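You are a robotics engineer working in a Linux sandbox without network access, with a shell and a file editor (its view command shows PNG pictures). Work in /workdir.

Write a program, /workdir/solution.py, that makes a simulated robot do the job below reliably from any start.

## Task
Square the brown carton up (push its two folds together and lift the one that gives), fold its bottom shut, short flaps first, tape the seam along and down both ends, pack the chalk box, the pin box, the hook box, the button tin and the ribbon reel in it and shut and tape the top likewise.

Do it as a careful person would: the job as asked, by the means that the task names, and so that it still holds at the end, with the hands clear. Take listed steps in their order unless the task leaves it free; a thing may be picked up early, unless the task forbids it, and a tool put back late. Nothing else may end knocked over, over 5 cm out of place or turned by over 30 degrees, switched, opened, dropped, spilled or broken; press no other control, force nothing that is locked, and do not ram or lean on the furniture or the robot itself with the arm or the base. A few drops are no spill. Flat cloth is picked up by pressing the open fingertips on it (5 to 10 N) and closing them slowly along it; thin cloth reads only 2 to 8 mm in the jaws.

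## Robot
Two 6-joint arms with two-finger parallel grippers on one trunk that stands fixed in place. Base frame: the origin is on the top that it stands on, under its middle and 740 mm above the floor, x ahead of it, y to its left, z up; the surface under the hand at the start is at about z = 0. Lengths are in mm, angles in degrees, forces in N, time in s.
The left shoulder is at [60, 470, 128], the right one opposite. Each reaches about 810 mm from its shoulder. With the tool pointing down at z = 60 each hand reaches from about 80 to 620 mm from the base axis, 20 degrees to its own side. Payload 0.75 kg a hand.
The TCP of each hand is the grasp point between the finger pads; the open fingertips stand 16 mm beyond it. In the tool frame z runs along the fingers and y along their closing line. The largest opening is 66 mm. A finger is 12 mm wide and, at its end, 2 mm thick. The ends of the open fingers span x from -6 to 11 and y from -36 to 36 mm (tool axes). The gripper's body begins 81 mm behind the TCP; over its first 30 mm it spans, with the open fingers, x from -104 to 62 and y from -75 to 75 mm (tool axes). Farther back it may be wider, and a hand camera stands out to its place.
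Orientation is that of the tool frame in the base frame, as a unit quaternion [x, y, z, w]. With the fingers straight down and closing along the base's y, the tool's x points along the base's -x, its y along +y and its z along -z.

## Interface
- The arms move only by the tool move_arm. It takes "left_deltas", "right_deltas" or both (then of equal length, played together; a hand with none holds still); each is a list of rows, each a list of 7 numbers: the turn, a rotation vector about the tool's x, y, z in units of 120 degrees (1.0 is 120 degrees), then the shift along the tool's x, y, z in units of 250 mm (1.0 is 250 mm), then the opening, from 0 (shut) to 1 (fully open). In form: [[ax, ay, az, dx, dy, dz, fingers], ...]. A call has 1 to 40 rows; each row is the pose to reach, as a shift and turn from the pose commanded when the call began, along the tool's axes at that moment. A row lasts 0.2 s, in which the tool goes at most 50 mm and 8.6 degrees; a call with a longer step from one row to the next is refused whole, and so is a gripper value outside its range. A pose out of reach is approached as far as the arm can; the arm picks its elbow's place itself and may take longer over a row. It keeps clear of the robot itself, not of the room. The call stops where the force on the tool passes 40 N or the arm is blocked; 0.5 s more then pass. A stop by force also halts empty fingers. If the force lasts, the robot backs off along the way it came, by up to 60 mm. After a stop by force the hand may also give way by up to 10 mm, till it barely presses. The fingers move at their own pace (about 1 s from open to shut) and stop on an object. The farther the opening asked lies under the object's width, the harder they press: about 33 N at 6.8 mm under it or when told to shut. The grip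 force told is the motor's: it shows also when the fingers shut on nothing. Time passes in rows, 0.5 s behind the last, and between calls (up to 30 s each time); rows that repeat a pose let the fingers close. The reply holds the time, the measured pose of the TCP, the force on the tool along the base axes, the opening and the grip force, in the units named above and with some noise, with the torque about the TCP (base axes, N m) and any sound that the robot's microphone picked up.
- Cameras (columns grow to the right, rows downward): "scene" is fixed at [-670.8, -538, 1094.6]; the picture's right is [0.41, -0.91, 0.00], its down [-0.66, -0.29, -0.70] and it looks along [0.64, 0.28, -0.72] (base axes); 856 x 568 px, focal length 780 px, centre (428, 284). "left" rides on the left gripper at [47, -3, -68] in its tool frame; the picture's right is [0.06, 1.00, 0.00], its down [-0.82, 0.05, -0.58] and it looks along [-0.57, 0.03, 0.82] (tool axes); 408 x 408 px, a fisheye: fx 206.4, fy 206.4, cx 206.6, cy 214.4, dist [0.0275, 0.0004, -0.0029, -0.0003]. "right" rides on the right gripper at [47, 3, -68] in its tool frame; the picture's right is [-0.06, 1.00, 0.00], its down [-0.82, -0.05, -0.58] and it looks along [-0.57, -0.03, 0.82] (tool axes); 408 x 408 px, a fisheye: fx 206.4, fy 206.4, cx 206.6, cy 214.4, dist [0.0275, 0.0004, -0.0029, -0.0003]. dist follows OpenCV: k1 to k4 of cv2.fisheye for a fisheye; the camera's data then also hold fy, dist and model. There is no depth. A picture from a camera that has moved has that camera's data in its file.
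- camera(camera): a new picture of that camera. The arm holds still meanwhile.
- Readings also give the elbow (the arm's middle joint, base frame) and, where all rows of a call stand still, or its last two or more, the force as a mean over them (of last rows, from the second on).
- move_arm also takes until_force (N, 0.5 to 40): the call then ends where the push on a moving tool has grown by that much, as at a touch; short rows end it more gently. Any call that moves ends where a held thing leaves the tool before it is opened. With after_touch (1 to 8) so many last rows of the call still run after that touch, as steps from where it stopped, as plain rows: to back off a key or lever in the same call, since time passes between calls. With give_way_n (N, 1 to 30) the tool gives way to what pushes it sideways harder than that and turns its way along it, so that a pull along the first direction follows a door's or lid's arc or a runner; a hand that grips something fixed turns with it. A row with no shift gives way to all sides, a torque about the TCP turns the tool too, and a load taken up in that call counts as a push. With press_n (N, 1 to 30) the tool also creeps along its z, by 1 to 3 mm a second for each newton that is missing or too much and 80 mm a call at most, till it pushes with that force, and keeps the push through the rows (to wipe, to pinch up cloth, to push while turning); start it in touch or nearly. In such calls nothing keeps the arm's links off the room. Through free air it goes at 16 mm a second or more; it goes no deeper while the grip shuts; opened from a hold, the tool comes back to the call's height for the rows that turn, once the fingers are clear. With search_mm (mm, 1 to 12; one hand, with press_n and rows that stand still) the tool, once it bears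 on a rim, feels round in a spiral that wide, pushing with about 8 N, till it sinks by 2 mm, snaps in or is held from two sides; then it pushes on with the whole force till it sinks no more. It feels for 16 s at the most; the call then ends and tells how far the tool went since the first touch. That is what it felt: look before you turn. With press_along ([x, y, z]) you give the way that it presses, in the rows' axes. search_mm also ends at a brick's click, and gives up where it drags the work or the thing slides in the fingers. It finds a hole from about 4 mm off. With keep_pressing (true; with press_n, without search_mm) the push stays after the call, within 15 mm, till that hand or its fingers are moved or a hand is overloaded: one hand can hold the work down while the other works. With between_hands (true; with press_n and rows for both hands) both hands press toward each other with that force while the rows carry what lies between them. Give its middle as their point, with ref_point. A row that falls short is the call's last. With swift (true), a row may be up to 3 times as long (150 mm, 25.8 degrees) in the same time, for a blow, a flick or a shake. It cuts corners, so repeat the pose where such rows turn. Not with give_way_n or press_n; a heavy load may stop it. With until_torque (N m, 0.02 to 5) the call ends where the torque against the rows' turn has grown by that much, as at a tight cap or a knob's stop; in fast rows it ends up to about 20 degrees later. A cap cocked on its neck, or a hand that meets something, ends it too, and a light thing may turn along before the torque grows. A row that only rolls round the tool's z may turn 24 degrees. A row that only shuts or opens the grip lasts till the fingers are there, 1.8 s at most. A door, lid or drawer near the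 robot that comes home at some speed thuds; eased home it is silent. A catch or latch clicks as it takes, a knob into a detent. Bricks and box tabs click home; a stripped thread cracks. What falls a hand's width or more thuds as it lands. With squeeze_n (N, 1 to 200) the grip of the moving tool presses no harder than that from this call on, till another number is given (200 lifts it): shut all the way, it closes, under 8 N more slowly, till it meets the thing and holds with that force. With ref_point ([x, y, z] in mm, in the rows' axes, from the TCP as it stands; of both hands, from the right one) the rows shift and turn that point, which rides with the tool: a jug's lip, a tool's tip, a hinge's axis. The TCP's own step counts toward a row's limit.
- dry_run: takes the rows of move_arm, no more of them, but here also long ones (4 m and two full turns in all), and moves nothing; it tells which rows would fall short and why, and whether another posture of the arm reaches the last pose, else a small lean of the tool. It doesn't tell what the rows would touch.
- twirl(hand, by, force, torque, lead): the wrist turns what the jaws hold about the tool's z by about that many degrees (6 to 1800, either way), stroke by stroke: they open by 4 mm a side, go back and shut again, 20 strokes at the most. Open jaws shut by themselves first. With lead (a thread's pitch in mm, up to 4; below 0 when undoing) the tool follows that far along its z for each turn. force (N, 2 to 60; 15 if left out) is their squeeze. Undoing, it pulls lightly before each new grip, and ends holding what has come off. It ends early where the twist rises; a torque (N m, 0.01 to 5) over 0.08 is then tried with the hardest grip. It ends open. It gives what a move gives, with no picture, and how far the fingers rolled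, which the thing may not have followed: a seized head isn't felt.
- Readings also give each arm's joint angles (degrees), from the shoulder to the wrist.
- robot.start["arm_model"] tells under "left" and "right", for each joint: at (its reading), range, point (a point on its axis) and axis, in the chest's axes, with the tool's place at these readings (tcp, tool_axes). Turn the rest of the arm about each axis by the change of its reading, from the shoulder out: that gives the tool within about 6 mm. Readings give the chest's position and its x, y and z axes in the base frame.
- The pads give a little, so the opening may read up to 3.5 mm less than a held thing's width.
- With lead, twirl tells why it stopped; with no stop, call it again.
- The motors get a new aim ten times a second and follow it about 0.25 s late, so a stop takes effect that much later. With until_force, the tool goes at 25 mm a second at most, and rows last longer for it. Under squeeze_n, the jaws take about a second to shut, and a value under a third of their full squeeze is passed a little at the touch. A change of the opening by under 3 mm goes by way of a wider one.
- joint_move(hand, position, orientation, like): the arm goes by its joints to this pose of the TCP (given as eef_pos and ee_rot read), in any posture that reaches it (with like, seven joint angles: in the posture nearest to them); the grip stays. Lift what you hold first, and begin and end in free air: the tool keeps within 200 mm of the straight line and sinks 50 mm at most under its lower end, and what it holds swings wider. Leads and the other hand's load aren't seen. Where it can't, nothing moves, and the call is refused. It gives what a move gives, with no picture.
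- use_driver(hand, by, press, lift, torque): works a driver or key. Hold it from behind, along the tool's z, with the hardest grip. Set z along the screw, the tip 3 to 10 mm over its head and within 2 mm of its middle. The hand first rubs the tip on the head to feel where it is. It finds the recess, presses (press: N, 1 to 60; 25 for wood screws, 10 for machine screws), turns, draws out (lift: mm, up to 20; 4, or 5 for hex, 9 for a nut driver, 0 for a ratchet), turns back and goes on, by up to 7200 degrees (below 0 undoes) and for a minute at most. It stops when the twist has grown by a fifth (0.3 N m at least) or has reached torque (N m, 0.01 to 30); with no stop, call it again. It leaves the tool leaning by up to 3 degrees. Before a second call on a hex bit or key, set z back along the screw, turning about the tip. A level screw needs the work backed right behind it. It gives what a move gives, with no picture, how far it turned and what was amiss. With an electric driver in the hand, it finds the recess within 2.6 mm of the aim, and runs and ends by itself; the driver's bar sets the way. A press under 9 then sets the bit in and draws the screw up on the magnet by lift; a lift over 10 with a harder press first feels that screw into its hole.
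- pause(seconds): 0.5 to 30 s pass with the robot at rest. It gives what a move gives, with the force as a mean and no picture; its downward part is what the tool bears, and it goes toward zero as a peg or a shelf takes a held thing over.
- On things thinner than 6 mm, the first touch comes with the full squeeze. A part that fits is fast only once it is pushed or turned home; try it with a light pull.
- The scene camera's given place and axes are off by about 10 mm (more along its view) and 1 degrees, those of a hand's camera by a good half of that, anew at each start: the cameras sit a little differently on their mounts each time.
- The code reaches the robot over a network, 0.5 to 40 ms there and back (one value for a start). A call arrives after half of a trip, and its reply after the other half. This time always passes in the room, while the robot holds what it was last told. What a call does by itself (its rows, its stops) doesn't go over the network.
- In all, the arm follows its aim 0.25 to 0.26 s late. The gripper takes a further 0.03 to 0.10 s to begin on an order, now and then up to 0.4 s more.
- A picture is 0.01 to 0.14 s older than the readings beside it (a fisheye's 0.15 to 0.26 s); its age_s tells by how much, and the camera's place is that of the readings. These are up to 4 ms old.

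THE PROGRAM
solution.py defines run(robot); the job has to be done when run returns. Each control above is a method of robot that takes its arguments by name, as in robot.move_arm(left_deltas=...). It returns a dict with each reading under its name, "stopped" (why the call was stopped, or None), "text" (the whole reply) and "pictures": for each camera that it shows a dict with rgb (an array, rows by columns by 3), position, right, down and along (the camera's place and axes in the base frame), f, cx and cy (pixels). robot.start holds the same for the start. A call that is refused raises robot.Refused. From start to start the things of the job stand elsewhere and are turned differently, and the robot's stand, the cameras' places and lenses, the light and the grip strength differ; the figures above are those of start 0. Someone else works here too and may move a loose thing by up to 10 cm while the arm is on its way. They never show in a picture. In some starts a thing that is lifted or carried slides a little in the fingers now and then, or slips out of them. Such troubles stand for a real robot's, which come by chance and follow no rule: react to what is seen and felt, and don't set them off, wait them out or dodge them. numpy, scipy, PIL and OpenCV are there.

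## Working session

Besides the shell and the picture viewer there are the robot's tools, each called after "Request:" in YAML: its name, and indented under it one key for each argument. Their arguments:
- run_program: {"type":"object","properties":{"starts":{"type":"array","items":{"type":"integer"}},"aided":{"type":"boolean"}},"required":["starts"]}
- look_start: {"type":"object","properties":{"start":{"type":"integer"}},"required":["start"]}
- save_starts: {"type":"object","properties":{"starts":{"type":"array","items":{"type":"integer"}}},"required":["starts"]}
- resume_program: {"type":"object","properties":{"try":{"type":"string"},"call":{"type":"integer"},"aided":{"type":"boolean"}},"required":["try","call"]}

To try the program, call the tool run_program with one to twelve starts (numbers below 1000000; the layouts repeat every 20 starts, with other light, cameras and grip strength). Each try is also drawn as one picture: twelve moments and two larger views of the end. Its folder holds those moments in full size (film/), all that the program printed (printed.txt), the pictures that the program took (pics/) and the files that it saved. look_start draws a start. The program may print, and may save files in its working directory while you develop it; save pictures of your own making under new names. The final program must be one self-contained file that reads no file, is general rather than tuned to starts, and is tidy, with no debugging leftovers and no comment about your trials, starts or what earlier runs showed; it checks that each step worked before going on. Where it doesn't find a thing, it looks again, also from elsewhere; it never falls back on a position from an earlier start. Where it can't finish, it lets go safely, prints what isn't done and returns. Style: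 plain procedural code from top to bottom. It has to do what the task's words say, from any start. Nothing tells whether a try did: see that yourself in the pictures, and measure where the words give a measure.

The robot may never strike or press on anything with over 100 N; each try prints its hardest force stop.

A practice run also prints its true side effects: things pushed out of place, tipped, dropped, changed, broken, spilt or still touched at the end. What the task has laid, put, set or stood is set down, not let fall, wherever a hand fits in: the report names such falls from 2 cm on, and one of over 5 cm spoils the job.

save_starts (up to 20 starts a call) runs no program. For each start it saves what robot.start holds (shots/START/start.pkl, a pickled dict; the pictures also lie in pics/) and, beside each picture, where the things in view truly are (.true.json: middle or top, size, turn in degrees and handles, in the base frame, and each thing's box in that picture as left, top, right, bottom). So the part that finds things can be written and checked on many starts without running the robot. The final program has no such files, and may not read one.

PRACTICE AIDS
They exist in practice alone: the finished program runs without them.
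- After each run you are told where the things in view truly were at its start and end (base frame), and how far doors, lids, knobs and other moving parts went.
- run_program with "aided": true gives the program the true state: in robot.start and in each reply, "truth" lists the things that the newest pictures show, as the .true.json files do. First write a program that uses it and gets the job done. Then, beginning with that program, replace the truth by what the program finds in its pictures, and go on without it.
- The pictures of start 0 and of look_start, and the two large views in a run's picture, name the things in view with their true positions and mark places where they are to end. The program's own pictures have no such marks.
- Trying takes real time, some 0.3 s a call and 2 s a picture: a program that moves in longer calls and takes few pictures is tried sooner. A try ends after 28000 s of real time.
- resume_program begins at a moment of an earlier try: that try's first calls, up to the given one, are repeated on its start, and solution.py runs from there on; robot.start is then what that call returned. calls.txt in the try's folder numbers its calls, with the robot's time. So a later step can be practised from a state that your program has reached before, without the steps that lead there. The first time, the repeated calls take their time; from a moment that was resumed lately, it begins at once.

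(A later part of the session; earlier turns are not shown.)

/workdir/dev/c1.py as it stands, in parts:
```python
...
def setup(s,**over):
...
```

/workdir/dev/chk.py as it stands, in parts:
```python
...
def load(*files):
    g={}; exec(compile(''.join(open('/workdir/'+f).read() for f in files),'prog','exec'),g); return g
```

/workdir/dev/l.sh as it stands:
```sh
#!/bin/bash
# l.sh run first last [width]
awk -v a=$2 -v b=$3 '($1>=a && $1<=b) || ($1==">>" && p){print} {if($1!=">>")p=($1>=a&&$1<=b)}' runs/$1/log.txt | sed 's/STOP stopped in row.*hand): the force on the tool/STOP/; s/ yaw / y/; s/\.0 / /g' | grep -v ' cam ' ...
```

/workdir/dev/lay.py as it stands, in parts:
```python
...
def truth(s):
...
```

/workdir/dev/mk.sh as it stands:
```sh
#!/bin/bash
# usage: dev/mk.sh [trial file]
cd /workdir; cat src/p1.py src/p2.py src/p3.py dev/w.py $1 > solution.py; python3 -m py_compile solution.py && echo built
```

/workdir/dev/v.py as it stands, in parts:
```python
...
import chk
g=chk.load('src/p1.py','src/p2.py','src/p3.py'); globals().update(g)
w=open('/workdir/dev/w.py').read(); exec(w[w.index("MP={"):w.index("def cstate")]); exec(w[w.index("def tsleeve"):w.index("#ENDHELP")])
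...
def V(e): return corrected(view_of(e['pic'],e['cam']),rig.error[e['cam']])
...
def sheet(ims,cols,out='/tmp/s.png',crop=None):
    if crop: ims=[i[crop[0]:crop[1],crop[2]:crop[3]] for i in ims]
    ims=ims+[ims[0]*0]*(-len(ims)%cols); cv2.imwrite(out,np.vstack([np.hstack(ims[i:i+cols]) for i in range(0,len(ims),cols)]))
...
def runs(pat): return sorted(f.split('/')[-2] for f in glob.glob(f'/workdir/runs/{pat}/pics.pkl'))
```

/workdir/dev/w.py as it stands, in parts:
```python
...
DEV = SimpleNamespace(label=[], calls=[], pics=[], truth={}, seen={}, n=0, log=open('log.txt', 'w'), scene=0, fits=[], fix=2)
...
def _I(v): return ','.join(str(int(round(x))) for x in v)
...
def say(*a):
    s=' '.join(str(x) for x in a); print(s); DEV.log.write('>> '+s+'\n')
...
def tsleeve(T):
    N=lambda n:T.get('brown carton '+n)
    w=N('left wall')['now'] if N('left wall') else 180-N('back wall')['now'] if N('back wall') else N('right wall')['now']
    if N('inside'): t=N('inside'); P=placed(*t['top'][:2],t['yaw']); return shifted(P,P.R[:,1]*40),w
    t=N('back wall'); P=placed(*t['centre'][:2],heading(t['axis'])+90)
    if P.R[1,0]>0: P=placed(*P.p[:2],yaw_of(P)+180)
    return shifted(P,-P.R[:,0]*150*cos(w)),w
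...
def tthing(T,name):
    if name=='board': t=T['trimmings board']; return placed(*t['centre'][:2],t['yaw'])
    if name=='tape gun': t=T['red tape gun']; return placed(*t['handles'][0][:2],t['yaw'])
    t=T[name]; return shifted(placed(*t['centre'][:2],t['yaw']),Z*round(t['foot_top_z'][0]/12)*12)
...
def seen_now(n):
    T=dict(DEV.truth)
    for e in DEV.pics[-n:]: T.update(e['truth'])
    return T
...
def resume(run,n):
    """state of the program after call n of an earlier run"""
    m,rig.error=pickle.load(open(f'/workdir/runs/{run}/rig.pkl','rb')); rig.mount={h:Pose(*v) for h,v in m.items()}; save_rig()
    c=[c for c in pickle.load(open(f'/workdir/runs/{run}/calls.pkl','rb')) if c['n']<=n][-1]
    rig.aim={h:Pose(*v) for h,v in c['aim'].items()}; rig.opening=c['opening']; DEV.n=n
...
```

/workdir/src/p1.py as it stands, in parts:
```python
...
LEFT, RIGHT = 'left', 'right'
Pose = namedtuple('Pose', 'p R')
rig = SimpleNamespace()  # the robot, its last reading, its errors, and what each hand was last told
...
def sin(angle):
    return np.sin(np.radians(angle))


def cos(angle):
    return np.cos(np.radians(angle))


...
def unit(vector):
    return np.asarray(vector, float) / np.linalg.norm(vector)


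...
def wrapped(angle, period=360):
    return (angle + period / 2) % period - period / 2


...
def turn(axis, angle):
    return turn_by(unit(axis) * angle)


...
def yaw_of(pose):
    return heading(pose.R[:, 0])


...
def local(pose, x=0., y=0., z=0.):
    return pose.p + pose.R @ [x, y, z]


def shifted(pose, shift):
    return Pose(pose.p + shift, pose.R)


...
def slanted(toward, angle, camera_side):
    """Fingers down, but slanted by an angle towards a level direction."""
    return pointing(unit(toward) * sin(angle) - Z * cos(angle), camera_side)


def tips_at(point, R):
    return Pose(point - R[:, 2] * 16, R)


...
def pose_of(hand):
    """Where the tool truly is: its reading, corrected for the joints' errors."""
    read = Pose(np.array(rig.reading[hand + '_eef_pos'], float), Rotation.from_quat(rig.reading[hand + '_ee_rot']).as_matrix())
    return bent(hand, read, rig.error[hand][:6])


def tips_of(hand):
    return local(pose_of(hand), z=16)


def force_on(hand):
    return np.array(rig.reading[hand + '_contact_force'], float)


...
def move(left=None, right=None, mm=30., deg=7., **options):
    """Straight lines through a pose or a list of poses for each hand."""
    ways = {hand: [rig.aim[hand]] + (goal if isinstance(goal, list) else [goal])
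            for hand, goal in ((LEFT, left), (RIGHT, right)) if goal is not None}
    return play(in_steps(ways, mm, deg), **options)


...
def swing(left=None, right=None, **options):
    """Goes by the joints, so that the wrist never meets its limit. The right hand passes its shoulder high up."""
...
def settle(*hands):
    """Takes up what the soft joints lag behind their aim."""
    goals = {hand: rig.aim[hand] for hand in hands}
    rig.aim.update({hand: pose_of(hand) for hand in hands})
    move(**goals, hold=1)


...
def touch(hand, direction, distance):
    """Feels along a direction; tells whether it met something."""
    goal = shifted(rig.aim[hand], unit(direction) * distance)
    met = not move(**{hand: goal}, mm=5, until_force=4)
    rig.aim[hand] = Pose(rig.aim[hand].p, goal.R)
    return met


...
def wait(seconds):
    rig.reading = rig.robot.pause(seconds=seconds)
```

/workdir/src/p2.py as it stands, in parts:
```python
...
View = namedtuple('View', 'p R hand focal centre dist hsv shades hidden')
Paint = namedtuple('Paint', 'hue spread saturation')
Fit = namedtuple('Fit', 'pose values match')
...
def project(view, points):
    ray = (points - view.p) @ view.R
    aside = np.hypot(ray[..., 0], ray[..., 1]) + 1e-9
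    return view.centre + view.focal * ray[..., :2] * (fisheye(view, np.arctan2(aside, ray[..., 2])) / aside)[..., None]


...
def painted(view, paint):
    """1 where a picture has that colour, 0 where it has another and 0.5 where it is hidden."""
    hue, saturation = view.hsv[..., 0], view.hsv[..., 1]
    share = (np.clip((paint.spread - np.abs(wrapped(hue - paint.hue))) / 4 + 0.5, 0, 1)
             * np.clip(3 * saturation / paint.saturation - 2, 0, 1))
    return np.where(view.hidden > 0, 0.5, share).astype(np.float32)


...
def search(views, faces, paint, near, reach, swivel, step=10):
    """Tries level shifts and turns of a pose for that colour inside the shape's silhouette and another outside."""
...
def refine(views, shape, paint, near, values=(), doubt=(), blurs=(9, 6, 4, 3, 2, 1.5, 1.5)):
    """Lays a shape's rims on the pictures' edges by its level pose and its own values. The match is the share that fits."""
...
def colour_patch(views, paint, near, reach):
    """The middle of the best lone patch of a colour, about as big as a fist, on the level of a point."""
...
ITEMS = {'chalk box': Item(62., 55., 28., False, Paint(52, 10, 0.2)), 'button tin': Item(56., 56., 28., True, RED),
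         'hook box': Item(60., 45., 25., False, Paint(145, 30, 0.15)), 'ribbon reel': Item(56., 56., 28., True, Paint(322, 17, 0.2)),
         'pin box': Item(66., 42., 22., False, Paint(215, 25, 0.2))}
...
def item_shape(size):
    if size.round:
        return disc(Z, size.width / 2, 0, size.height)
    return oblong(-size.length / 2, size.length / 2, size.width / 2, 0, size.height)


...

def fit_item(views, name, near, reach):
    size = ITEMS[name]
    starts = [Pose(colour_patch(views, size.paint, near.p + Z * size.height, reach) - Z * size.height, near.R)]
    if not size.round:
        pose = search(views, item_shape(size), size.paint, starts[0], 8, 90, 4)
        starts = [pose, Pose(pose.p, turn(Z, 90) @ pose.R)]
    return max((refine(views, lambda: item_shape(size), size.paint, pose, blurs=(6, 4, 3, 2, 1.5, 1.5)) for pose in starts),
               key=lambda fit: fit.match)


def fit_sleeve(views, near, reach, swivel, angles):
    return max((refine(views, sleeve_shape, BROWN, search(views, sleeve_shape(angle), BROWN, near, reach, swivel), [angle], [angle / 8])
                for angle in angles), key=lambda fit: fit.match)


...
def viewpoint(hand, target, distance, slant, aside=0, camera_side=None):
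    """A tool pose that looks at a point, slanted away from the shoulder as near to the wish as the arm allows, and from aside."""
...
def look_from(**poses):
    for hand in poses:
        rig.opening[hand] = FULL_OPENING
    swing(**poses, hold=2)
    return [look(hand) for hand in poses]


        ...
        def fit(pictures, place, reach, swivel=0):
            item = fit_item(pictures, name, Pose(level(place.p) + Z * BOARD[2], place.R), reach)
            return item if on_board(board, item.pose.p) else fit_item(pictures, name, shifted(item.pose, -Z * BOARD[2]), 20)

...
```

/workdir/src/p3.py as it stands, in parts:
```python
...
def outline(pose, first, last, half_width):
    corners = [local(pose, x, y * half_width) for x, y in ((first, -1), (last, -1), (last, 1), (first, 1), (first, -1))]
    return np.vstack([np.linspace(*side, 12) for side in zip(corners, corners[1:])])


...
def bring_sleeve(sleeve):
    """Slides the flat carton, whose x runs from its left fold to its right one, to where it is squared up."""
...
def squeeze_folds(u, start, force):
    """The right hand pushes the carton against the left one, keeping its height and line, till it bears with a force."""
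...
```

Request:
resume_program:
  try: "057_start7"
  call: 83
  aided: true

```text
start 7: the program ran to its end; ended at 377 s after 227 calls; force stops 1, the hardest at 47 N; side effects: pk goods was pushed out of place; picture: runs/059_start7/film.png
truly, at the start (base frame, mm): brown carton middle [68.0, -226.0, 2.0], turned -111.0 degrees; chalk box middle [256.0, 164.0, 26.0], turned -105.0 degrees; brown carton inside top [31.0, -212.0, 79.0], turned -111.0 degrees; pin box middle [125.0, 6.0, 23.0], turned -98.0 degrees; hook box middle [144.0, 104.0, 25.0], turned -102.0 degrees; button tin middle [220.0, -18.0, 26.0], turned -101.0 degrees; ribbon reel middle [240.0, 72.0, 26.0], turned -111.0 degrees; carton leaflet middle [402.0, -312.0, 133.0], turned -85.0 degrees; trimmings board middle [191.0, 83.0, 6.0], turned -101.0 degrees; brown carton left top flap middle [156.0, -221.0, 8.0], turned to 0.0 degrees (shut 90.0, open 0.0); brown carton left wall middle [81.0, -193.0, 8.0], turned to 2.0 degrees (shut 90.0, open 0.0); brown carton front top flap middle [147.0, -255.0, 2.0], turned to 0.0 degrees (shut 90.0, open 0.0); green t-shirt middle [583.0, 54.0, 29.0]; brown carton left bottom flap middle [6.0, -165.0, 8.0], turned to 0.0 degrees (shut 90.0, open 0.0); brown carton back top flap middle [94.0, -395.0, 11.0], turned to 0.0 degrees (shut 90.0, open 0.0); brown carton front bottom flap middle [-10.0, -196.0, 2.0], turned to 0.0 degrees (shut 90.0, open 0.0)
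truly, at the end (base frame, mm): brown carton middle [191.0, 62.0, 8.0], turned -103.0 degrees; chalk box middle [220.0, 400.0, 26.0], turned -99.0 degrees; brown carton inside top [151.0, 66.0, 85.0], turned -103.0 degrees; pin box middle [107.0, 228.0, 23.0], turned -92.0 degrees; hook box middle [115.0, 327.0, 25.0], turned -95.0 degrees; button tin middle [184.0, 217.0, 26.0], turned -100.0 degrees; ribbon reel middle [213.0, 305.0, 26.0], turned -105.0 degrees; brown carton left wall middle [199.0, 96.0, 19.0], turned to 3.4 degrees (shut 90.0, open 0.0); brown carton left bottom flap middle [121.0, 114.0, 19.0], turned to -0.0 degrees (shut 90.0, open 0.0); brown carton front bottom flap middle [109.0, 81.0, 8.0], turned to 0.0 degrees (shut 90.0, open 0.0); brown carton left top flap middle [277.0, 78.0, 19.0], turned to -0.0 degrees (shut 90.0, open 0.0); brown carton front top flap middle [273.0, 43.0, 8.0], turned to 0.3 degrees (shut 90.0, open 0.0); brown carton right wall middle [150.0, -119.0, 2.0], turned to 3.4 degrees (shut 90.0, open 0.0); trimmings board middle [164.0, 312.0, 6.0], turned -95.0 degrees; brown carton back wall middle [158.0, -85.0, 12.0], turned to 176.6 degrees (shut 90.0, open 0.0); brown carton back bottom flap middle [76.0, -66.0, 13.0], turned to -0.5 degrees (shut 90.0, open 0.0)
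truly, parts that move: brown carton left top flap turns from 90 (shut) to 0 (open) degrees: 0 at the start, -0.1 to 0 on the way, -0 at the end; brown carton left wall turns from 90 (shut) to 0 (open) degrees: 2 at the start, 2 to 32.8 on the way, 3.4 at the end; brown carton front top flap turns from 90 (shut) to 0 (open) degrees: 0 at the start, 0 to 0.5 on the way, 0.3 at the end; brown carton left bottom flap turns from 90 (shut) to 0 (open) degrees: 0 at the start, 0 to 0 on the way, -0 at the end; brown carton back top flap turns from 90 (shut) to 0 (open) degrees: 0 at the start, 0 to 0.5 on the way, 0.4 at the end; brown carton front bottom flap turns from 90 (shut) to 0 (open) degrees: 0 at the start, -0.1 to 0.3 on the way, 0 at the end; brown carton back wall turns from 90 (shut) to 0 (open) degrees: 178 at the start, 147.2 to 178 on the way, 176.6 at the end; brown carton back bottom flap turns from 90 (shut) to 0 (open) degrees: 0 at the start, -0.6 to 4.3 on the way, -0.5 at the end
sleeve 183,-38,0 -119 2.0
try 3 -4 1 z1.4 w2 0/28N/0 2/24N/0 4/25N/0 6/26N/1 8/28N/1 10/30N/1 13/27N/2 15/26N/2 18/27N/2 20/28N/2 23/6N/-10 OPEN 33
sleeve 188,-27,0 -118 5.1
try 3 8 1 z2.0 w4 0/27N/0 2/22N/-0 OPEN 7
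sleeve 178,-28,0 -116 4.3
try 8.5 -4 0 z7.6 w4 1/25N/0 3/21N/-0 OPEN 7
sleeve 169,-27,0 -114 5.4
try 8.5 8 1 z7.7 w4 1/25N/0 3/22N/-0 OPEN 7
sleeve 162,-24,0 -112 5.0
try 6.5 -4 0 z5.8 w2 -1/14N/0 1/12N/-1 2/13N/-2 4/16N/-3 6/19N/-4 12/-1N/-30 15/-1N/-33 18/-1N/-34 20/-0N/-36 24/1N/-38 26/2N/-42 29/2N/-43
sleeve 194,37,0 -105 2.1
try 10.5 -4 0 z11.3 w2 -2/4N/0 -1/0N/-1 2/-1N/-4 4/-0N/-7 7/-0N/-9 10/-0N/-13 13/1N/-15 16/0N/-18 20/1N/-19 24/3N/-20 27/4N/-22 30/4N/-25
sleeve 167,-33,0 -101 2.1
try 3 18 0 z3.8 w3 -4/5N/0 -2/2N/-1 -0/2N/-4 3/1N/-6 5/1N/-9 8/1N/-12 11/2N/-14 13/2N/-17 16/3N/-20 20/3N/-22 23/5N/-23 26/4N/-26
```

```bash
cd /workdir && cat > dev/t.py <<'E'
def wall(): return DEV.truth.get('brown carton left wall',{}).get('now',-1)
def attempt(sleeve,height,slant,turning,force):
    u, v = sleeve.R[:, 0], sleeve.R[:, 1]
    left = tips_at(local(sleeve, -126, -12), slanted(u, 42, -v))
    right = tips_at(local(sleeve, 283, -12, 0), slanted(u, slant, u))
    rig.opening.update(left=0, right=0)
    swing(left=shifted(left, Z * 100), right=shifted(right, Z * 100))
    move(left=shifted(left, Z * 25), right=shifted(right, Z * 25))
    settle(LEFT, RIGHT)
    touch(LEFT, -Z, 45); touch(RIGHT, -Z, 45)
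    left = Pose(left.p + Z * (pose_of(LEFT).p[2] - 4 - left.p[2]), left.R)
    right = Pose(right.p + Z * (pose_of(RIGHT).p[2] + height - right.p[2]), right.R)
    move(left=left, right=right, hold=1)
    settle(RIGHT)
    idle=force_on(RIGHT)
    squeeze_folds(u, right, force-2)
    out=[f'z{pose_of(RIGHT).p[2]-right.p[2]+height:.1f} w{wall():.0f}']; path=[]
    span0=np.linalg.norm(tips_of(RIGHT)-tips_of(LEFT))
    for k in range(14):
        line=tips_of(RIGHT)-tips_of(LEFT); along=unit(line); up=np.cross(along,v); tilt=np.degrees(np.arcsin(along[2]))
        push=(force_on(RIGHT)-idle)@along
        out.append(f'{tilt:.0f}/{push:.0f}N/{np.linalg.norm(line)-span0:.0f}')
        if wall()>8 or push<10: out.append(f'OPEN {wall():.0f}'); break
        path.append(Pose(pose_of(RIGHT).p,rig.aim[RIGHT].R))
        R=slanted(u,slant+turning*tilt,u); tip=local(rig.aim[RIGHT],z=16)+up*13-along*np.clip(force-push,-4,4)*0.7
        move(right=tips_at(tip,R),mm=7)
    say('try',height,slant,turning,force,*out)
    if path: move(right=[shifted(p,-u*3) for p in path[::-1]],mm=10)
    move(left=Pose(pose_of(LEFT).p-u*5+Z*3,left.R),right=shifted(right,u*5),mm=10,hold=2)
    move(left=shifted(left,Z*100-u*30),right=shifted(right,Z*80),hold=2)
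def see_sleeve(near,angles,sure=True):
    look_from(right=viewpoint(RIGHT,local(near,60),310,0,0,-X))
    return tsleeve(seen_now(1))
def flatten(s):
    p=tips_at(local(s,120,0,13),slanted(s.R[:,0],5,s.R[:,0])); rig.opening[RIGHT]=0
    swing(right=shifted(p,Z*70)); move(right=shifted(p,Z*15)); move(right=shifted(p,-Z*8),mm=5,hold=1); wait(8); move(right=shifted(p,Z*70))
def trial():
    resume('057_start7',83)
    s,w=tsleeve(DEV.truth)
    for k,a in enumerate(((8.5,-4,0,25),(10.5,-4,0,25),(6.5,-4,0,25),(3,-4,0,25),(9.5,-12,0,25))):
        if k:
            s,w=see_sleeve(s,[2]); flatten(s); s,w=see_sleeve(s,[2]); s=bring_sleeve(s); s,w=see_sleeve(s,[2])
        say('sleeve',_I(s.p),round(yaw_of(s)),w)
        attempt(s,*a)
E
dev/mk.sh dev/t.py
```

```text
built
```

Request:
resume_program:
  try: "057_start7"
  call: 83
  aided: true

```text
start 7: the program ran to its end; ended at 455 s after 237 calls; force stops 3, the hardest at 51 N; side effects: pk goods was pushed out of place; picture: runs/060_start7/film.png
truly, at the start (base frame, mm): brown carton middle [68.0, -226.0, 2.0], turned -111.0 degrees; chalk box middle [256.0, 164.0, 26.0], turned -105.0 degrees; brown carton inside top [31.0, -212.0, 79.0], turned -111.0 degrees; pin box middle [125.0, 6.0, 23.0], turned -98.0 degrees; hook box middle [144.0, 104.0, 25.0], turned -102.0 degrees; button tin middle [220.0, -18.0, 26.0], turned -101.0 degrees; ribbon reel middle [240.0, 72.0, 26.0], turned -111.0 degrees; carton leaflet middle [402.0, -312.0, 133.0], turned -85.0 degrees; trimmings board middle [191.0, 83.0, 6.0], turned -101.0 degrees; brown carton left top flap middle [156.0, -221.0, 8.0], turned to 0.0 degrees (shut 90.0, open 0.0); brown carton left wall middle [81.0, -193.0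, 8.0], turned to 2.0 degrees (shut 90.0, open 0.0); brown carton front top flap middle [147.0, -255.0, 2.0], turned to 0.0 degrees (shut 90.0, open 0.0); green t-shirt middle [583.0, 54.0, 29.0]; brown carton left bottom flap middle [6.0, -165.0, 8.0], turned to 0.0 degrees (shut 90.0, open 0.0); brown carton back top flap middle [94.0, -395.0, 11.0], turned to 0.0 degrees (shut 90.0, open 0.0); brown carton front bottom flap middle [-10.0, -196.0, 2.0], turned to 0.0 degrees (shut 90.0, open 0.0)
truly, at the end (base frame, mm): brown carton middle [194.0, -27.0, 2.0], turned -121.0 degrees; chalk box middle [214.0, 386.0, 26.0], turned -98.0 degrees; brown carton inside top [160.0, -7.0, 79.0], turned -121.0 degrees; pin box middle [103.0, 213.0, 23.0], turned -91.0 degrees; hook box middle [111.0, 313.0, 25.0], turned -95.0 degrees; button tin middle [200.0, 199.0, 26.0], turned -94.0 degrees; ribbon reel middle [209.0, 291.0, 26.0], turned -104.0 degrees; brown carton left wall middle [212.0, 3.0, 8.0], turned to 2.0 degrees (shut 90.0, open 0.0); brown carton right wall middle [99.0, -186.0, 4.0], turned to 2.0 degrees (shut 90.0, open 0.0); brown carton left bottom flap middle [144.0, 44.0, 8.0], turned to -0.1 degrees (shut 90.0, open 0.0); brown carton right bottom flap middle [31.0, -145.0, 4.0], turned to 0.1 degrees (shut 90.0, open 0.0); brown carton right top flap middle [168.0, -227.0, 4.0], turned to -0.0 degrees (shut 90.0, open 0.0); brown carton left top flap middle [281.0, -38.0, 8.0], turned to 0.0 degrees (shut 90.0, open 0.0); brown carton back wall middle [117.0, -156.0, 11.0], turned to 178.0 degrees (shut 90.0, open 0.0); brown carton front bottom flap middle [123.0, 16.0, 2.0], turned to 0.3 degrees (shut 90.0, open 0.0); brown carton back bottom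 flap middle [45.0, -113.0, 11.0], turned to 0.0 degrees (shut 90.0, open 0.0)
truly, parts that move: brown carton left top flap turns from 90 (shut) to 0 (open) degrees: 0 at the start, 0 to 0 on the way, 0 at the end; brown carton left wall turns from 90 (shut) to 0 (open) degrees: 2 at the start, 2 to 15.6 on the way, 2 at the end; brown carton front top flap turns from 90 (shut) to 0 (open) degrees: 0 at the start, 0 to 0.2 on the way, 0.2 at the end; brown carton left bottom flap turns from 90 (shut) to 0 (open) degrees: 0 at the start, -0.1 to 0 on the way, -0.1 at the end; brown carton back top flap turns from 90 (shut) to 0 (open) degrees: 0 at the start, 0 to 0.5 on the way, 0.4 at the end; brown carton front bottom flap turns from 90 (shut) to 0 (open) degrees: 0 at the start, 0 to 0.8 on the way, 0.3 at the end; brown carton back wall turns from 90 (shut) to 0 (open) degrees: 178 at the start, 164.4 to 178 on the way, 178 at the end; brown carton back bottom flap turns from 90 (shut) to 0 (open) degrees: 0 at the start, 0 to 0 on the way, 0 at the end
sleeve 183,-38,0 -119 2.0
try 8.5 -4 0 25 z6.9 w2 1/24N/0 3/21N/0 4/25N/0 6/24N/-2 OPEN 15
sleeve 183,-45,0 -120 2.0
try 10.5 -4 0 25 z9.6 w2 2/23N/0 3/22N/-0 5/23N/-1 OPEN 10
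sleeve 182,-44,0 -120 2.0
try 6.5 -4 0 25 z5.2 w2 1/25N/0 2/20N/-0 4/24N/-0 6/22N/-2 OPEN 16
sleeve 184,-43,0 -120 2.0
try 3 -4 0 25 z2.6 w3 1/25N/0 2/22N/-0 4/24N/-1 OPEN 11
sleeve 184,-43,0 -120 2.0
try 9.5 -12 0 25 z9.9 w2 3/11N/0 4/0N/-5 OPEN 2
```

```bash
cd /workdir && cat > /tmp/b.py <<'E'
import sys; sys.path.insert(0,'/workdir/dev')
import c1,numpy as np,cv2
ims=[]
for s in range(20):
    g,f,W=c1.setup(s); Pose=g['Pose']
    im=np.full((260,300,3),255,np.uint8); P=lambda p:(int(150+p[0]),int(125-p[1]))
    cv2.rectangle(im,P((-135,-100)),P((135,100)),(0,0,0),1)
    for n,r in W.rel.items():
        sz=g['ITEMS'][n]; face=g['item_shape'](sz)[0]; pts=r.p+face@r.R.T
        cv2.polylines(im,[np.array([P(p) for p in pts])],True,(200,0,0),1)
    d=W.board.R.T@(np.array([170,295,0])-W.board.p); cv2.arrowedLine(im,P((0,0)),P(d/3),(0,0,255),1)
    cv2.putText(im,f"{s} {W.board.p[0]:.0f},{W.board.p[1]:.0f} y{g['yaw_of'](W.board):.0f}",(5,250),0,0.5,(0,0,0))
    ims.append(im)
cv2.imwrite('/tmp/s.png',np.vstack([np.hstack(ims[i:i+5]) for i in range(0,20,5)]))
E
python3 /tmp/b.py; grep -n "B \|see board\|NOT" runs/057_start5/log.txt | cut -c1-140 | sed 's/^[0-9]*://' | awk 'NR%2==1' | head -30
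```

```text
>>   39 see board err 4,-3,0 m0.63 pics 4 val  true 
68 drag t121 l 361,49,83 e 0,3,-15 F 3,-4,-1 w56 | B 270,4 -178 in 83,-274,79 yaw -66.0 lW=2  
70 drag t123 l 360,47,43 e -1,1,-5 F 0,-2,1 w56 | B 270,4 -178 in 83,-274,79 yaw -66.0 lW=2  
72 drag t125 l 361,45,29 e 0,-1,12 F -1,1,12 w56 | B 270,4 -178 in 83,-274,79 yaw -66.0 lW=2  
74 drag t127 l 352,62,29 e 4,-7,15 F 3,-6,12 w56 | B 264,16 -175 in 83,-274,79 yaw -66.0 lW=2  
76 drag t129 l 329,107,29 e 9,-11,20 F 4,-7,18 w56 | B 253,47 -169 in 83,-274,79 yaw -66.0 lW=2  
78 drag t131 l 304,153,28 e 9,-11,17 F 4,-7,17 w56 | B 236,84 -162 in 83,-274,79 yaw -66.0 lW=2  
80 drag t133 l 281,207,28 e 8,-10,15 F 5,-7,17 w56 | B 228,126 -153 in 83,-274,79 yaw -66.0   
82 drag t135 l 259,256,28 e 7,-13,13 F 4,-8,22 w55 | B 228,162 -142 in 83,-274,79 yaw -66.0   
84 drag t137 l 238,311,28 e 8,-9,9 F 3,-7,19 w55 | B 221,213 -134 in 83,-274,79 yaw -66.0   
86 drag t138 l 237,312,28 e 7,-5,9 F 4,-3,16 w56 | B 221,213 -134 in 83,-274,79 yaw -66.0   
88 see_goods t142 l 166,226,293 e 0,4,-3 F 1,0,-1 w66 | B 221,213 -134 in 83,-274,79 yaw -66.0   
>>   NOT SEEN board
93 see_goods t149 l 200,329,288 e 15,-40,8 F -1,2,-2 w66 | B 221,213 -134 in 83,-274,79 yaw -66.0  STOP stopped in row 10 (left hand): t
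```

View /tmp/s.png

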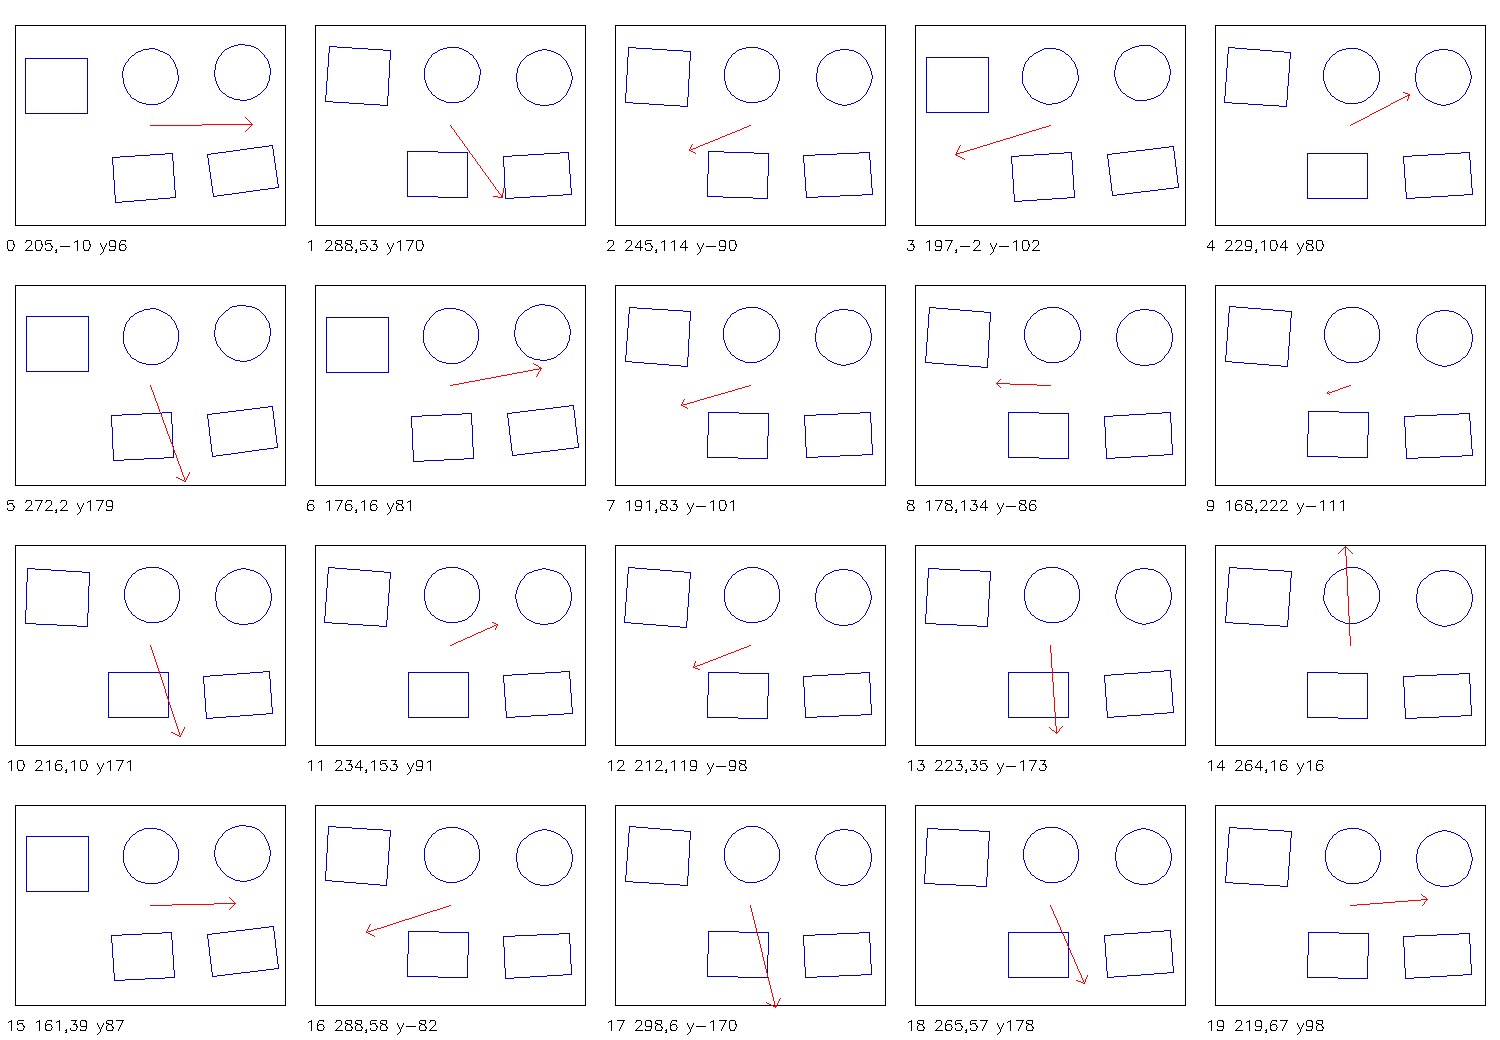

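```bash
cd /workdir && python3 - <<'E'
import pickle,numpy as np
C=pickle.load(open('runs/057_start5/calls.pkl','rb'))
for c in C[-4:]:
    r=c['read']; print(c['n'],r['left_joint angles'],r['left_elbow'],r['left_eef_pos'],r['stopped']); print([l for l in r['text'].split('\n') if 'lean' in l])
import glob
# largest elbow y and upper arm overhang seen without stop
for f in sorted(glob.glob('runs/0[45]*/calls.pkl')):
    C=pickle.load(open(f,'rb')); best=[]
    for c in C:
        r=c['read']; q=r['left_joint angles']; o=300*np.sin(np.radians(-q[1]))*np.sin(np.radians(q[0])); ox=300*np.sin(np.radians(-q[1]))*np.cos(np.radians(q[0]))
        best.append((round(o),round(ox),q[:2],'lean' in r['text']))
    if best and max(best)[0]>55: print(f,max(best),[b for b in best if b[3]][:2])
E
dev/l.sh 057_start5 86 95; grep -n "see board" -B3 runs/057_start5/log.txt | cut -c1-150 | tail -12
```

```text
88 [67.3, -9.7, 0.0, 89.2, -2.4, 112.1, -3.7] [64.3, 462.2, 433.0] [169.0, 230.2, 293.1] None
[]
90 [33.4, -25.6, 0.0, 104.8, 10.4, 108.5, -76.6] [-4.0, 511.1, 420.2] [200.6, 335.9, 285.6] stopped in row 9 (left hand): the arm was blocked; the commanded pose is now the measured one
['the left upper arm leant on something, up to 20 N']
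91 [68.0, -9.0, 0.0, 87.6, -2.6, 112.7, -3.3] [64.0, 459.5, 435.3] [167.4, 225.6, 297.5] None
['the left upper arm leant on something, up to 8 N']
93 [33.3, -25.6, 0.0, 104.7, 10.9, 108.5, -79.0] [-3.4, 512.2, 423.0] [200.4, 334.9, 286.6] stopped in row 10 (left hand): the arm was blocked; the commanded pose is now the measured one
['the left upper arm leant on something, up to 31 N']
runs/055_start7/calls.pkl (59, 147, [22.0, -31.8], False) []
runs/057_start11/calls.pkl (72, 26, [70.3, -14.7], False) []
runs/057_start5/calls.pkl (71, 108, [33.4, -25.6], True) [(71, 108, [33.4, -25.6], True), (44, 18, [68.0, -9.0], True)]
86 drag t138 l 237,312,28 e 7,-5,9 F 4,-3,16 w56 | B 221,213 -134 in 83,-274,79 y-66   
87 drag t139 l 236,315,94 e -1,3,-4 F 0,0,-2 w56 | B 221,213 -134 in 83,-274,79 y-66   
88 see_goods t142 l 166,226,293 e 0,4,-3 F 1,0,-1 w66 | B 221,213 -134 in 83,-274,79 y-66   
90 see_goods t144 l 200,330,287 e 15,-39,6 F 0,1,-1 w66 | B 221,213 -134 in 83,-274,79 y-66  STOP stopped in row 9 (left hand): the arm was blocked; the comma the left up
>>   NOT SEEN board
91 see_goods t147 l 164,221,297 e -1,-1,2 F -1,2,-2 w66 | B 221,213 -134 in 83,-274,79 y-66   the left upper arm leant on something, up to 8 N
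93 see_goods t149 l 200,329,288 e 15,-40,8 F -1,2,-2 w66 | B 221,213 -134 in 83,-274,79 y-66  STOP stopped in row 10 (left hand): the arm was blocked; the comm the left u
>>           ~~~^^^^^^^^^^^^^^^^^^^^^^^^^^^^^^^^^^^^^^^^^^^^^^
38-37 see_goods cam left in 83,-274,79 yaw -66.0 
39-38 see_goods t65 l 368,96,266 e 1,0,-3 F 1,-2,2 w66 | in 83,-274,79 yaw -66.0   
40-39 see_goods cam left in 83,-274,79 yaw -66.0 
41:>>   39 see board err 4,-3,0 m0.63 pics 4 val  true 
```

View /workdir/runs/057_start5/film.png

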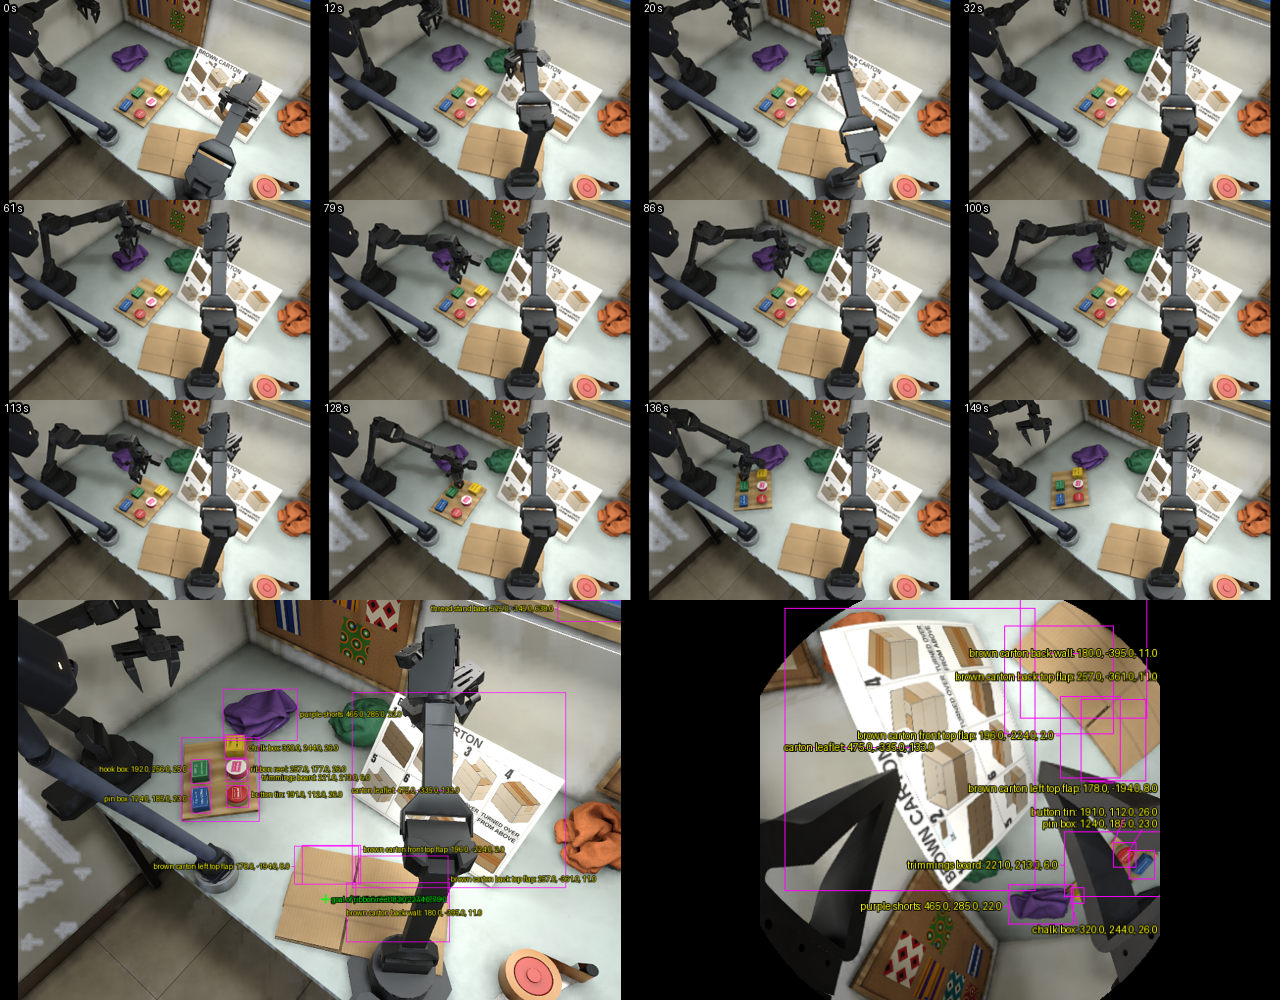

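```bash
cd /workdir && python3 - <<'E'
import sys; sys.path.insert(0,'dev')
from lay import truth
import numpy as np
names=set()
for s in range(20): names|=set(truth(s))
print([n for n in names if 'carton' not in n])
for s in range(20):
    T=truth(s); print(s,*[f"{n[:8]} {[round(x) for x in T[n].get('centre',T[n].get('top'))[:2]]} {T[n].get('yaw')}" for n in ('thread stand base','purple shorts','green t-shirt') if n in T])
E
```

```text
['green t-shirt', 'purple shorts', 'orange t-shirt', 'button tin', 'trimmings board', 'red tape gun', 'chalk box', 'hook box', 'pin box', 'thread stand base', 'ribbon reel']
0 purple s [465, 284] None
1 purple s [464, 284] None
2
3 purple s [464, 284] None
4 purple s [464, 284] None
5 purple s [465, 284] None
6 purple s [415, 334] None
7 purple s [414, 334] None green t- [583, 54] None
8 purple s [464, 334] None green t- [633, 54] None
9 purple s [415, 334] None green t- [583, 54] None
10 purple s [464, 284] None
11 purple s [465, 284] None green t- [633, 4] None
12 purple s [465, 284] None
13 purple s [464, 284] None
14 purple s [464, 284] None green t- [633, 4] None
15 thread s [475, -295] -90.0 purple s [414, 334] None
16 purple s [465, 284] None
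17 purple s [465, 284] None
18 purple s [465, 284] None green t- [633, 4] None
19 purple s [465, 284] None green t- [633, 4] None
```

```bash
cd /workdir && grep "item\|see " runs/057_start5/log.txt | cut -c1-110 | head -50; cat > /tmp/a.py <<'E'
import sys; sys.path.insert(0,'/workdir/dev')
from v import *
E=load('057_start5'); L=[e for e in E if 'see_goods' in e['label']]
print([e['n'] for e in L])
ims=[]
for e in L[:6]:
    v=V(e); im=cv2.resize(e['pic']['rgb'][:,:,::-1],None,fx=2,fy=2,interpolation=cv2.INTER_CUBIC)
    c=project(v,np.array([[272,2,20.]]))[0]*2; x,y=np.clip(c.astype(int),230,816-230)
    ims.append(im[y-230:y+230,x-230:x+230])
sheet(ims,3)
E
python3 /tmp/a.py
```

```text
>>   39 see board err 4,-3,0 m0.63 pics 4 val  true 
>>   39 item chalk box err 5,-4,-90 m0.53 BAD
>>   43 item chalk box err 3,-2,0 m0.76
>>   43 see chalk box err 3,-2,0 m0.76 pics 2 val  true 
>>   43 item button tin err 3,0,0 m0.68
>>   43 item hook box err 4,-1,0 m0.61
>>   43 item ribbon reel err 4,1,0 m0.32
>>   47 item ribbon reel err 10,-7,0 m0.25 BAD
>>   47 item ribbon reel err 3,-1,0 m0.35
>>   51 item ribbon reel err 12,11,0 m0.31 BAD
>>   51 item ribbon reel err 4,0,0 m0.36
>>   55 item ribbon reel err 2,-1,0 m0.42
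>>   55 item ribbon reel err 2,-1,0 m0.39
>>   59 item ribbon reel err 4,0,0 m0.33
>>   59 item ribbon reel err 5,5,0 m0.37
>>   63 item ribbon reel err 3,-1,0 m0.40
>>   63 item ribbon reel err -4,1,0 m0.28
>>   67 see ribbon reel err 1003,1,0 m0.00 pics 12 val 0,0,0,0,0 true  BAD
>>   67 item pin box err 4,0,1 m0.73
[33, 35, 37, 39, 41, 43, 45, 47, 49, 51, 53, 55, 57, 59, 61, 63, 65, 67, 89, 92]
```

View /tmp/s.png

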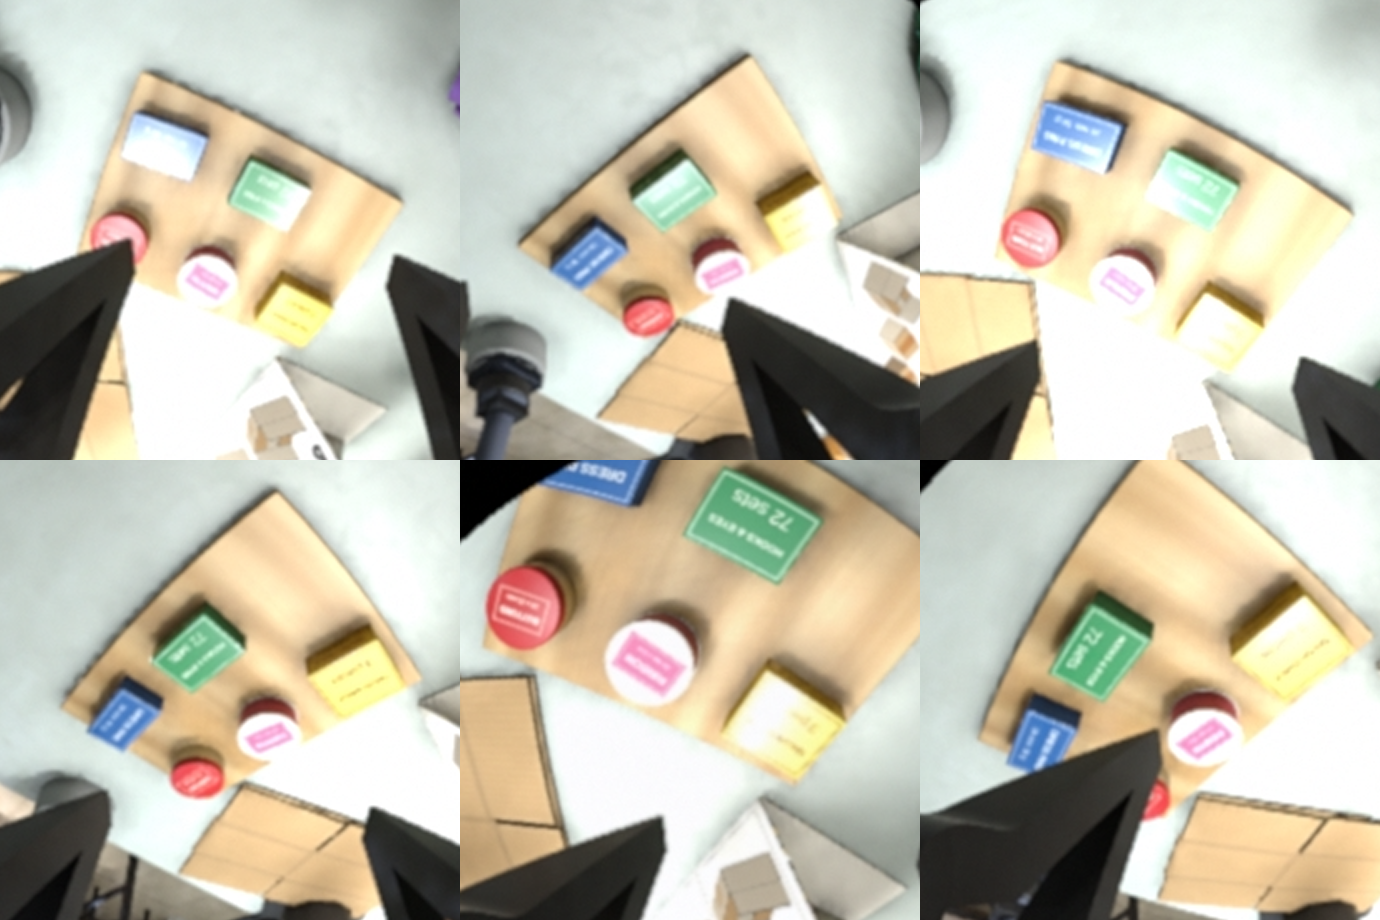

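```bash
cd /workdir && python3 - <<'E'
s=open('src/p2.py').read()
s=s.replace("Paint = namedtuple('Paint', 'hue spread saturation')","Paint = namedtuple('Paint', 'hue spread saturation pale', defaults=[False])")
s=s.replace('''    return np.where(view.hidden > 0, 0.5, share).astype(np.float32)''','''    if paint.pale:
        share = np.maximum(share, np.clip(3 - saturation / 0.06, 0, 1))
    return np.where(view.hidden > 0, 0.5, share).astype(np.float32)''')
s=s.replace('''    return max((refine(views, lambda: item_shape(size), size.paint, pose, blurs=(6, 4, 3, 2, 1.5, 1.5)) for pose in starts),
               key=lambda fit: fit.match)''','''    paint = size.paint._replace(pale=PALE)
    return max((refine(views, lambda: item_shape(size), paint, pose, blurs=(6, 4, 3, 2, 1.5, 1.5)) for pose in starts),
               key=lambda fit: fit.match)''')
open('src/p2.py','w').write(s)
E
cat > /tmp/a.py <<'E'
import sys; sys.path.insert(0,'/workdir/dev')
from v import *
from multiprocessing import Pool
def job(a):
    run,pale=a; g['PALE']=pale; out=[]
    E=load(run); L=[e for e in E if 'see_goods' in e['label']]
    for i in range(0,len(L)-1,2):
        if L[i+1]['n']-L[i]['n']>2: continue
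        vs=[V(L[i]),V(L[i+1])]; T={**L[i]['truth'],**L[i+1]['truth']}
        if 'trimmings board' not in T: continue
        B=tthing(T,'board')
        for n,sz in ITEMS.items():
            if n not in T: continue
            P=tthing(T,n); f=fit_item(vs,n,Pose(B.p+Z*12,B.R),240)
            out.append((run,n,np.linalg.norm((f.pose.p-P.p)[:2]),0 if sz.round else abs(wrapped(yaw_of(f.pose)-yaw_of(P),180)),f.match))
        # a wrong place
        for n in ITEMS:
            f=fit_item(vs,n,Pose(local(B,0,-260,12),B.R),20); out.append((run,'x'+n,999,0,f.match))
    return out
R=runs('057*')
with Pool(8) as p:
    for pale in (False,True):
        O=sum(p.map(job,[(r,pale) for r in R]),[])
        print('pale',pale)
        for n in ITEMS:
            o=np.array([x[2:] for x in O if x[1]==n]); ok=(o[:,0]<8)&(o[:,1]<6)
            print(n,len(o),'ok',ok.sum(),'m ok',np.round(np.percentile(o[ok,2],[0,10,50]),2),'err',o[ok,0].mean().round(1),'bad',[(int(a),int(b),round(c,2)) for a,b,c in o[~ok].tolist()],'elsewhere',round(max(x[4] for x in O if x[1]=='x'+n),2))
E
nproc; python3 /tmp/a.py
```

```text
2
pale False
chalk box 21 ok 13 m ok [0.7 0.7 0.8] err 4.3 bad [(9, 19, 0.32), (13, 0, 0.44), (12, 30, 0.23), (15, 4, 0.46), (7, 89, 0.57), (14, 0, 0.41), (9, 89, 0.56), (7, 89, 0.56)] elsewhere 0.43
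button tin 21 ok 17 m ok [0.6 0.6 0.7] err 4.6 bad [(8, 0, 0.65), (8, 0, 0.63), (8, 0, 0.46), (8, 0, 0.7)] elsewhere 0.13
hook box 21 ok 21 m ok [0.6 0.8 0.8] err 4.9 bad [] elsewhere 0.43
ribbon reel 21 ok 19 m ok [0.3 0.3 0.4] err 4.5 bad [(17, 0, 0.36), (11, 0, 0.27)] elsewhere 0.13
pin box 21 ok 21 m ok [0.6 0.7 0.9] err 4.9 bad [] elsewhere 0.4
pale True
chalk box 21 ok 10 m ok [0.6 0.7 0.8] err 4.4 bad [(16, 0, 0.55), (14, 2, 0.49), (11, 64, 0.28), (13, 19, 0.28), (14, 31, 0.24), (13, 1, 0.39), (15, 4, 0.46), (10, 0, 0.44), (8, 0, 0.43), (14, 0, 0.53), (12, 0, 0.38)] elsewhere 0.18
button tin 21 ok 17 m ok [0.6 0.6 0.7] err 4.5 bad [(8, 0, 0.66), (9, 0, 0.65), (9, 0, 0.63), (8, 0, 0.68)] elsewhere 0.16
hook box 21 ok 21 m ok [0.7 0.8 0.9] err 4.9 bad [] elsewhere 0.17
ribbon reel 21 ok 18 m ok [0.5 0.6 0.7] err 4.6 bad [(10, 0, 0.56), (13, 0, 0.43), (12, 0, 0.36)] elsewhere 0.16
pin box 21 ok 21 m ok [0.7 0.7 0.8] err 4.7 bad [] elsewhere 0.17
```

```bash
cd /workdir && python3 - <<'E'
s=open('src/p2.py').read()
old=s[s.index("def fit_item("):s.index("def fit_sleeve(")]
new='''def fit_item(views, name, near, reach):
    """Finds it by its colour. Its pale parts, or glare, count towards its outline."""
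    size = ITEMS[name]
    paint, shape = size.paint._replace(pale=True), item_shape(size)
    patch = Pose(colour_patch(views, size.paint, near.p + Z * size.height, reach) - Z * size.height, near.R)
    starts = [search(views, shape, colour, patch, 16, 0 if size.round else 90, 4) for colour in (size.paint, paint)]
    if not size.round:
        starts += [Pose(pose.p, turn(Z, 90) @ pose.R) for pose in starts]
    return max((refine(views, lambda: shape, paint, pose, blurs=(6, 4, 3, 2, 1.5, 1.5)) for pose in starts), key=lambda fit: fit.match)


'''
s=s.replace(old,new)
open('src/p2.py','w').write(s)
E
sed -i 's/for pale in (False,True)/for pale in (True,)/; s/Pool(8)/Pool(2)/' /tmp/a.py; time python3 /tmp/a.py
```

```text
pale True
chalk box 21 ok 13 m ok [0.6 0.7 0.8] err 4.4 bad [(16, 0, 0.55), (14, 1, 0.5), (23, 6, 0.43), (19, 88, 0.35), (13, 1, 0.43), (15, 3, 0.46), (6, 88, 0.46), (8, 89, 0.51)] elsewhere 0.21
button tin 21 ok 16 m ok [0.6 0.6 0.6] err 4.5 bad [(8, 0, 0.66), (9, 0, 0.65), (8, 0, 0.61), (8, 0, 0.68), (14, 0, 0.56)] elsewhere 0.18
hook box 21 ok 21 m ok [0.7 0.8 0.9] err 4.9 bad [] elsewhere 0.3
ribbon reel 21 ok 18 m ok [0.5 0.6 0.7] err 4.6 bad [(10, 0, 0.56), (13, 0, 0.42), (14, 0, 0.36)] elsewhere 0.18
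pin box 21 ok 21 m ok [0.7 0.7 0.8] err 4.7 bad [] elsewhere 0.25
real	1m42.588s
user	3m6.221s
sys	0m0.693s
```

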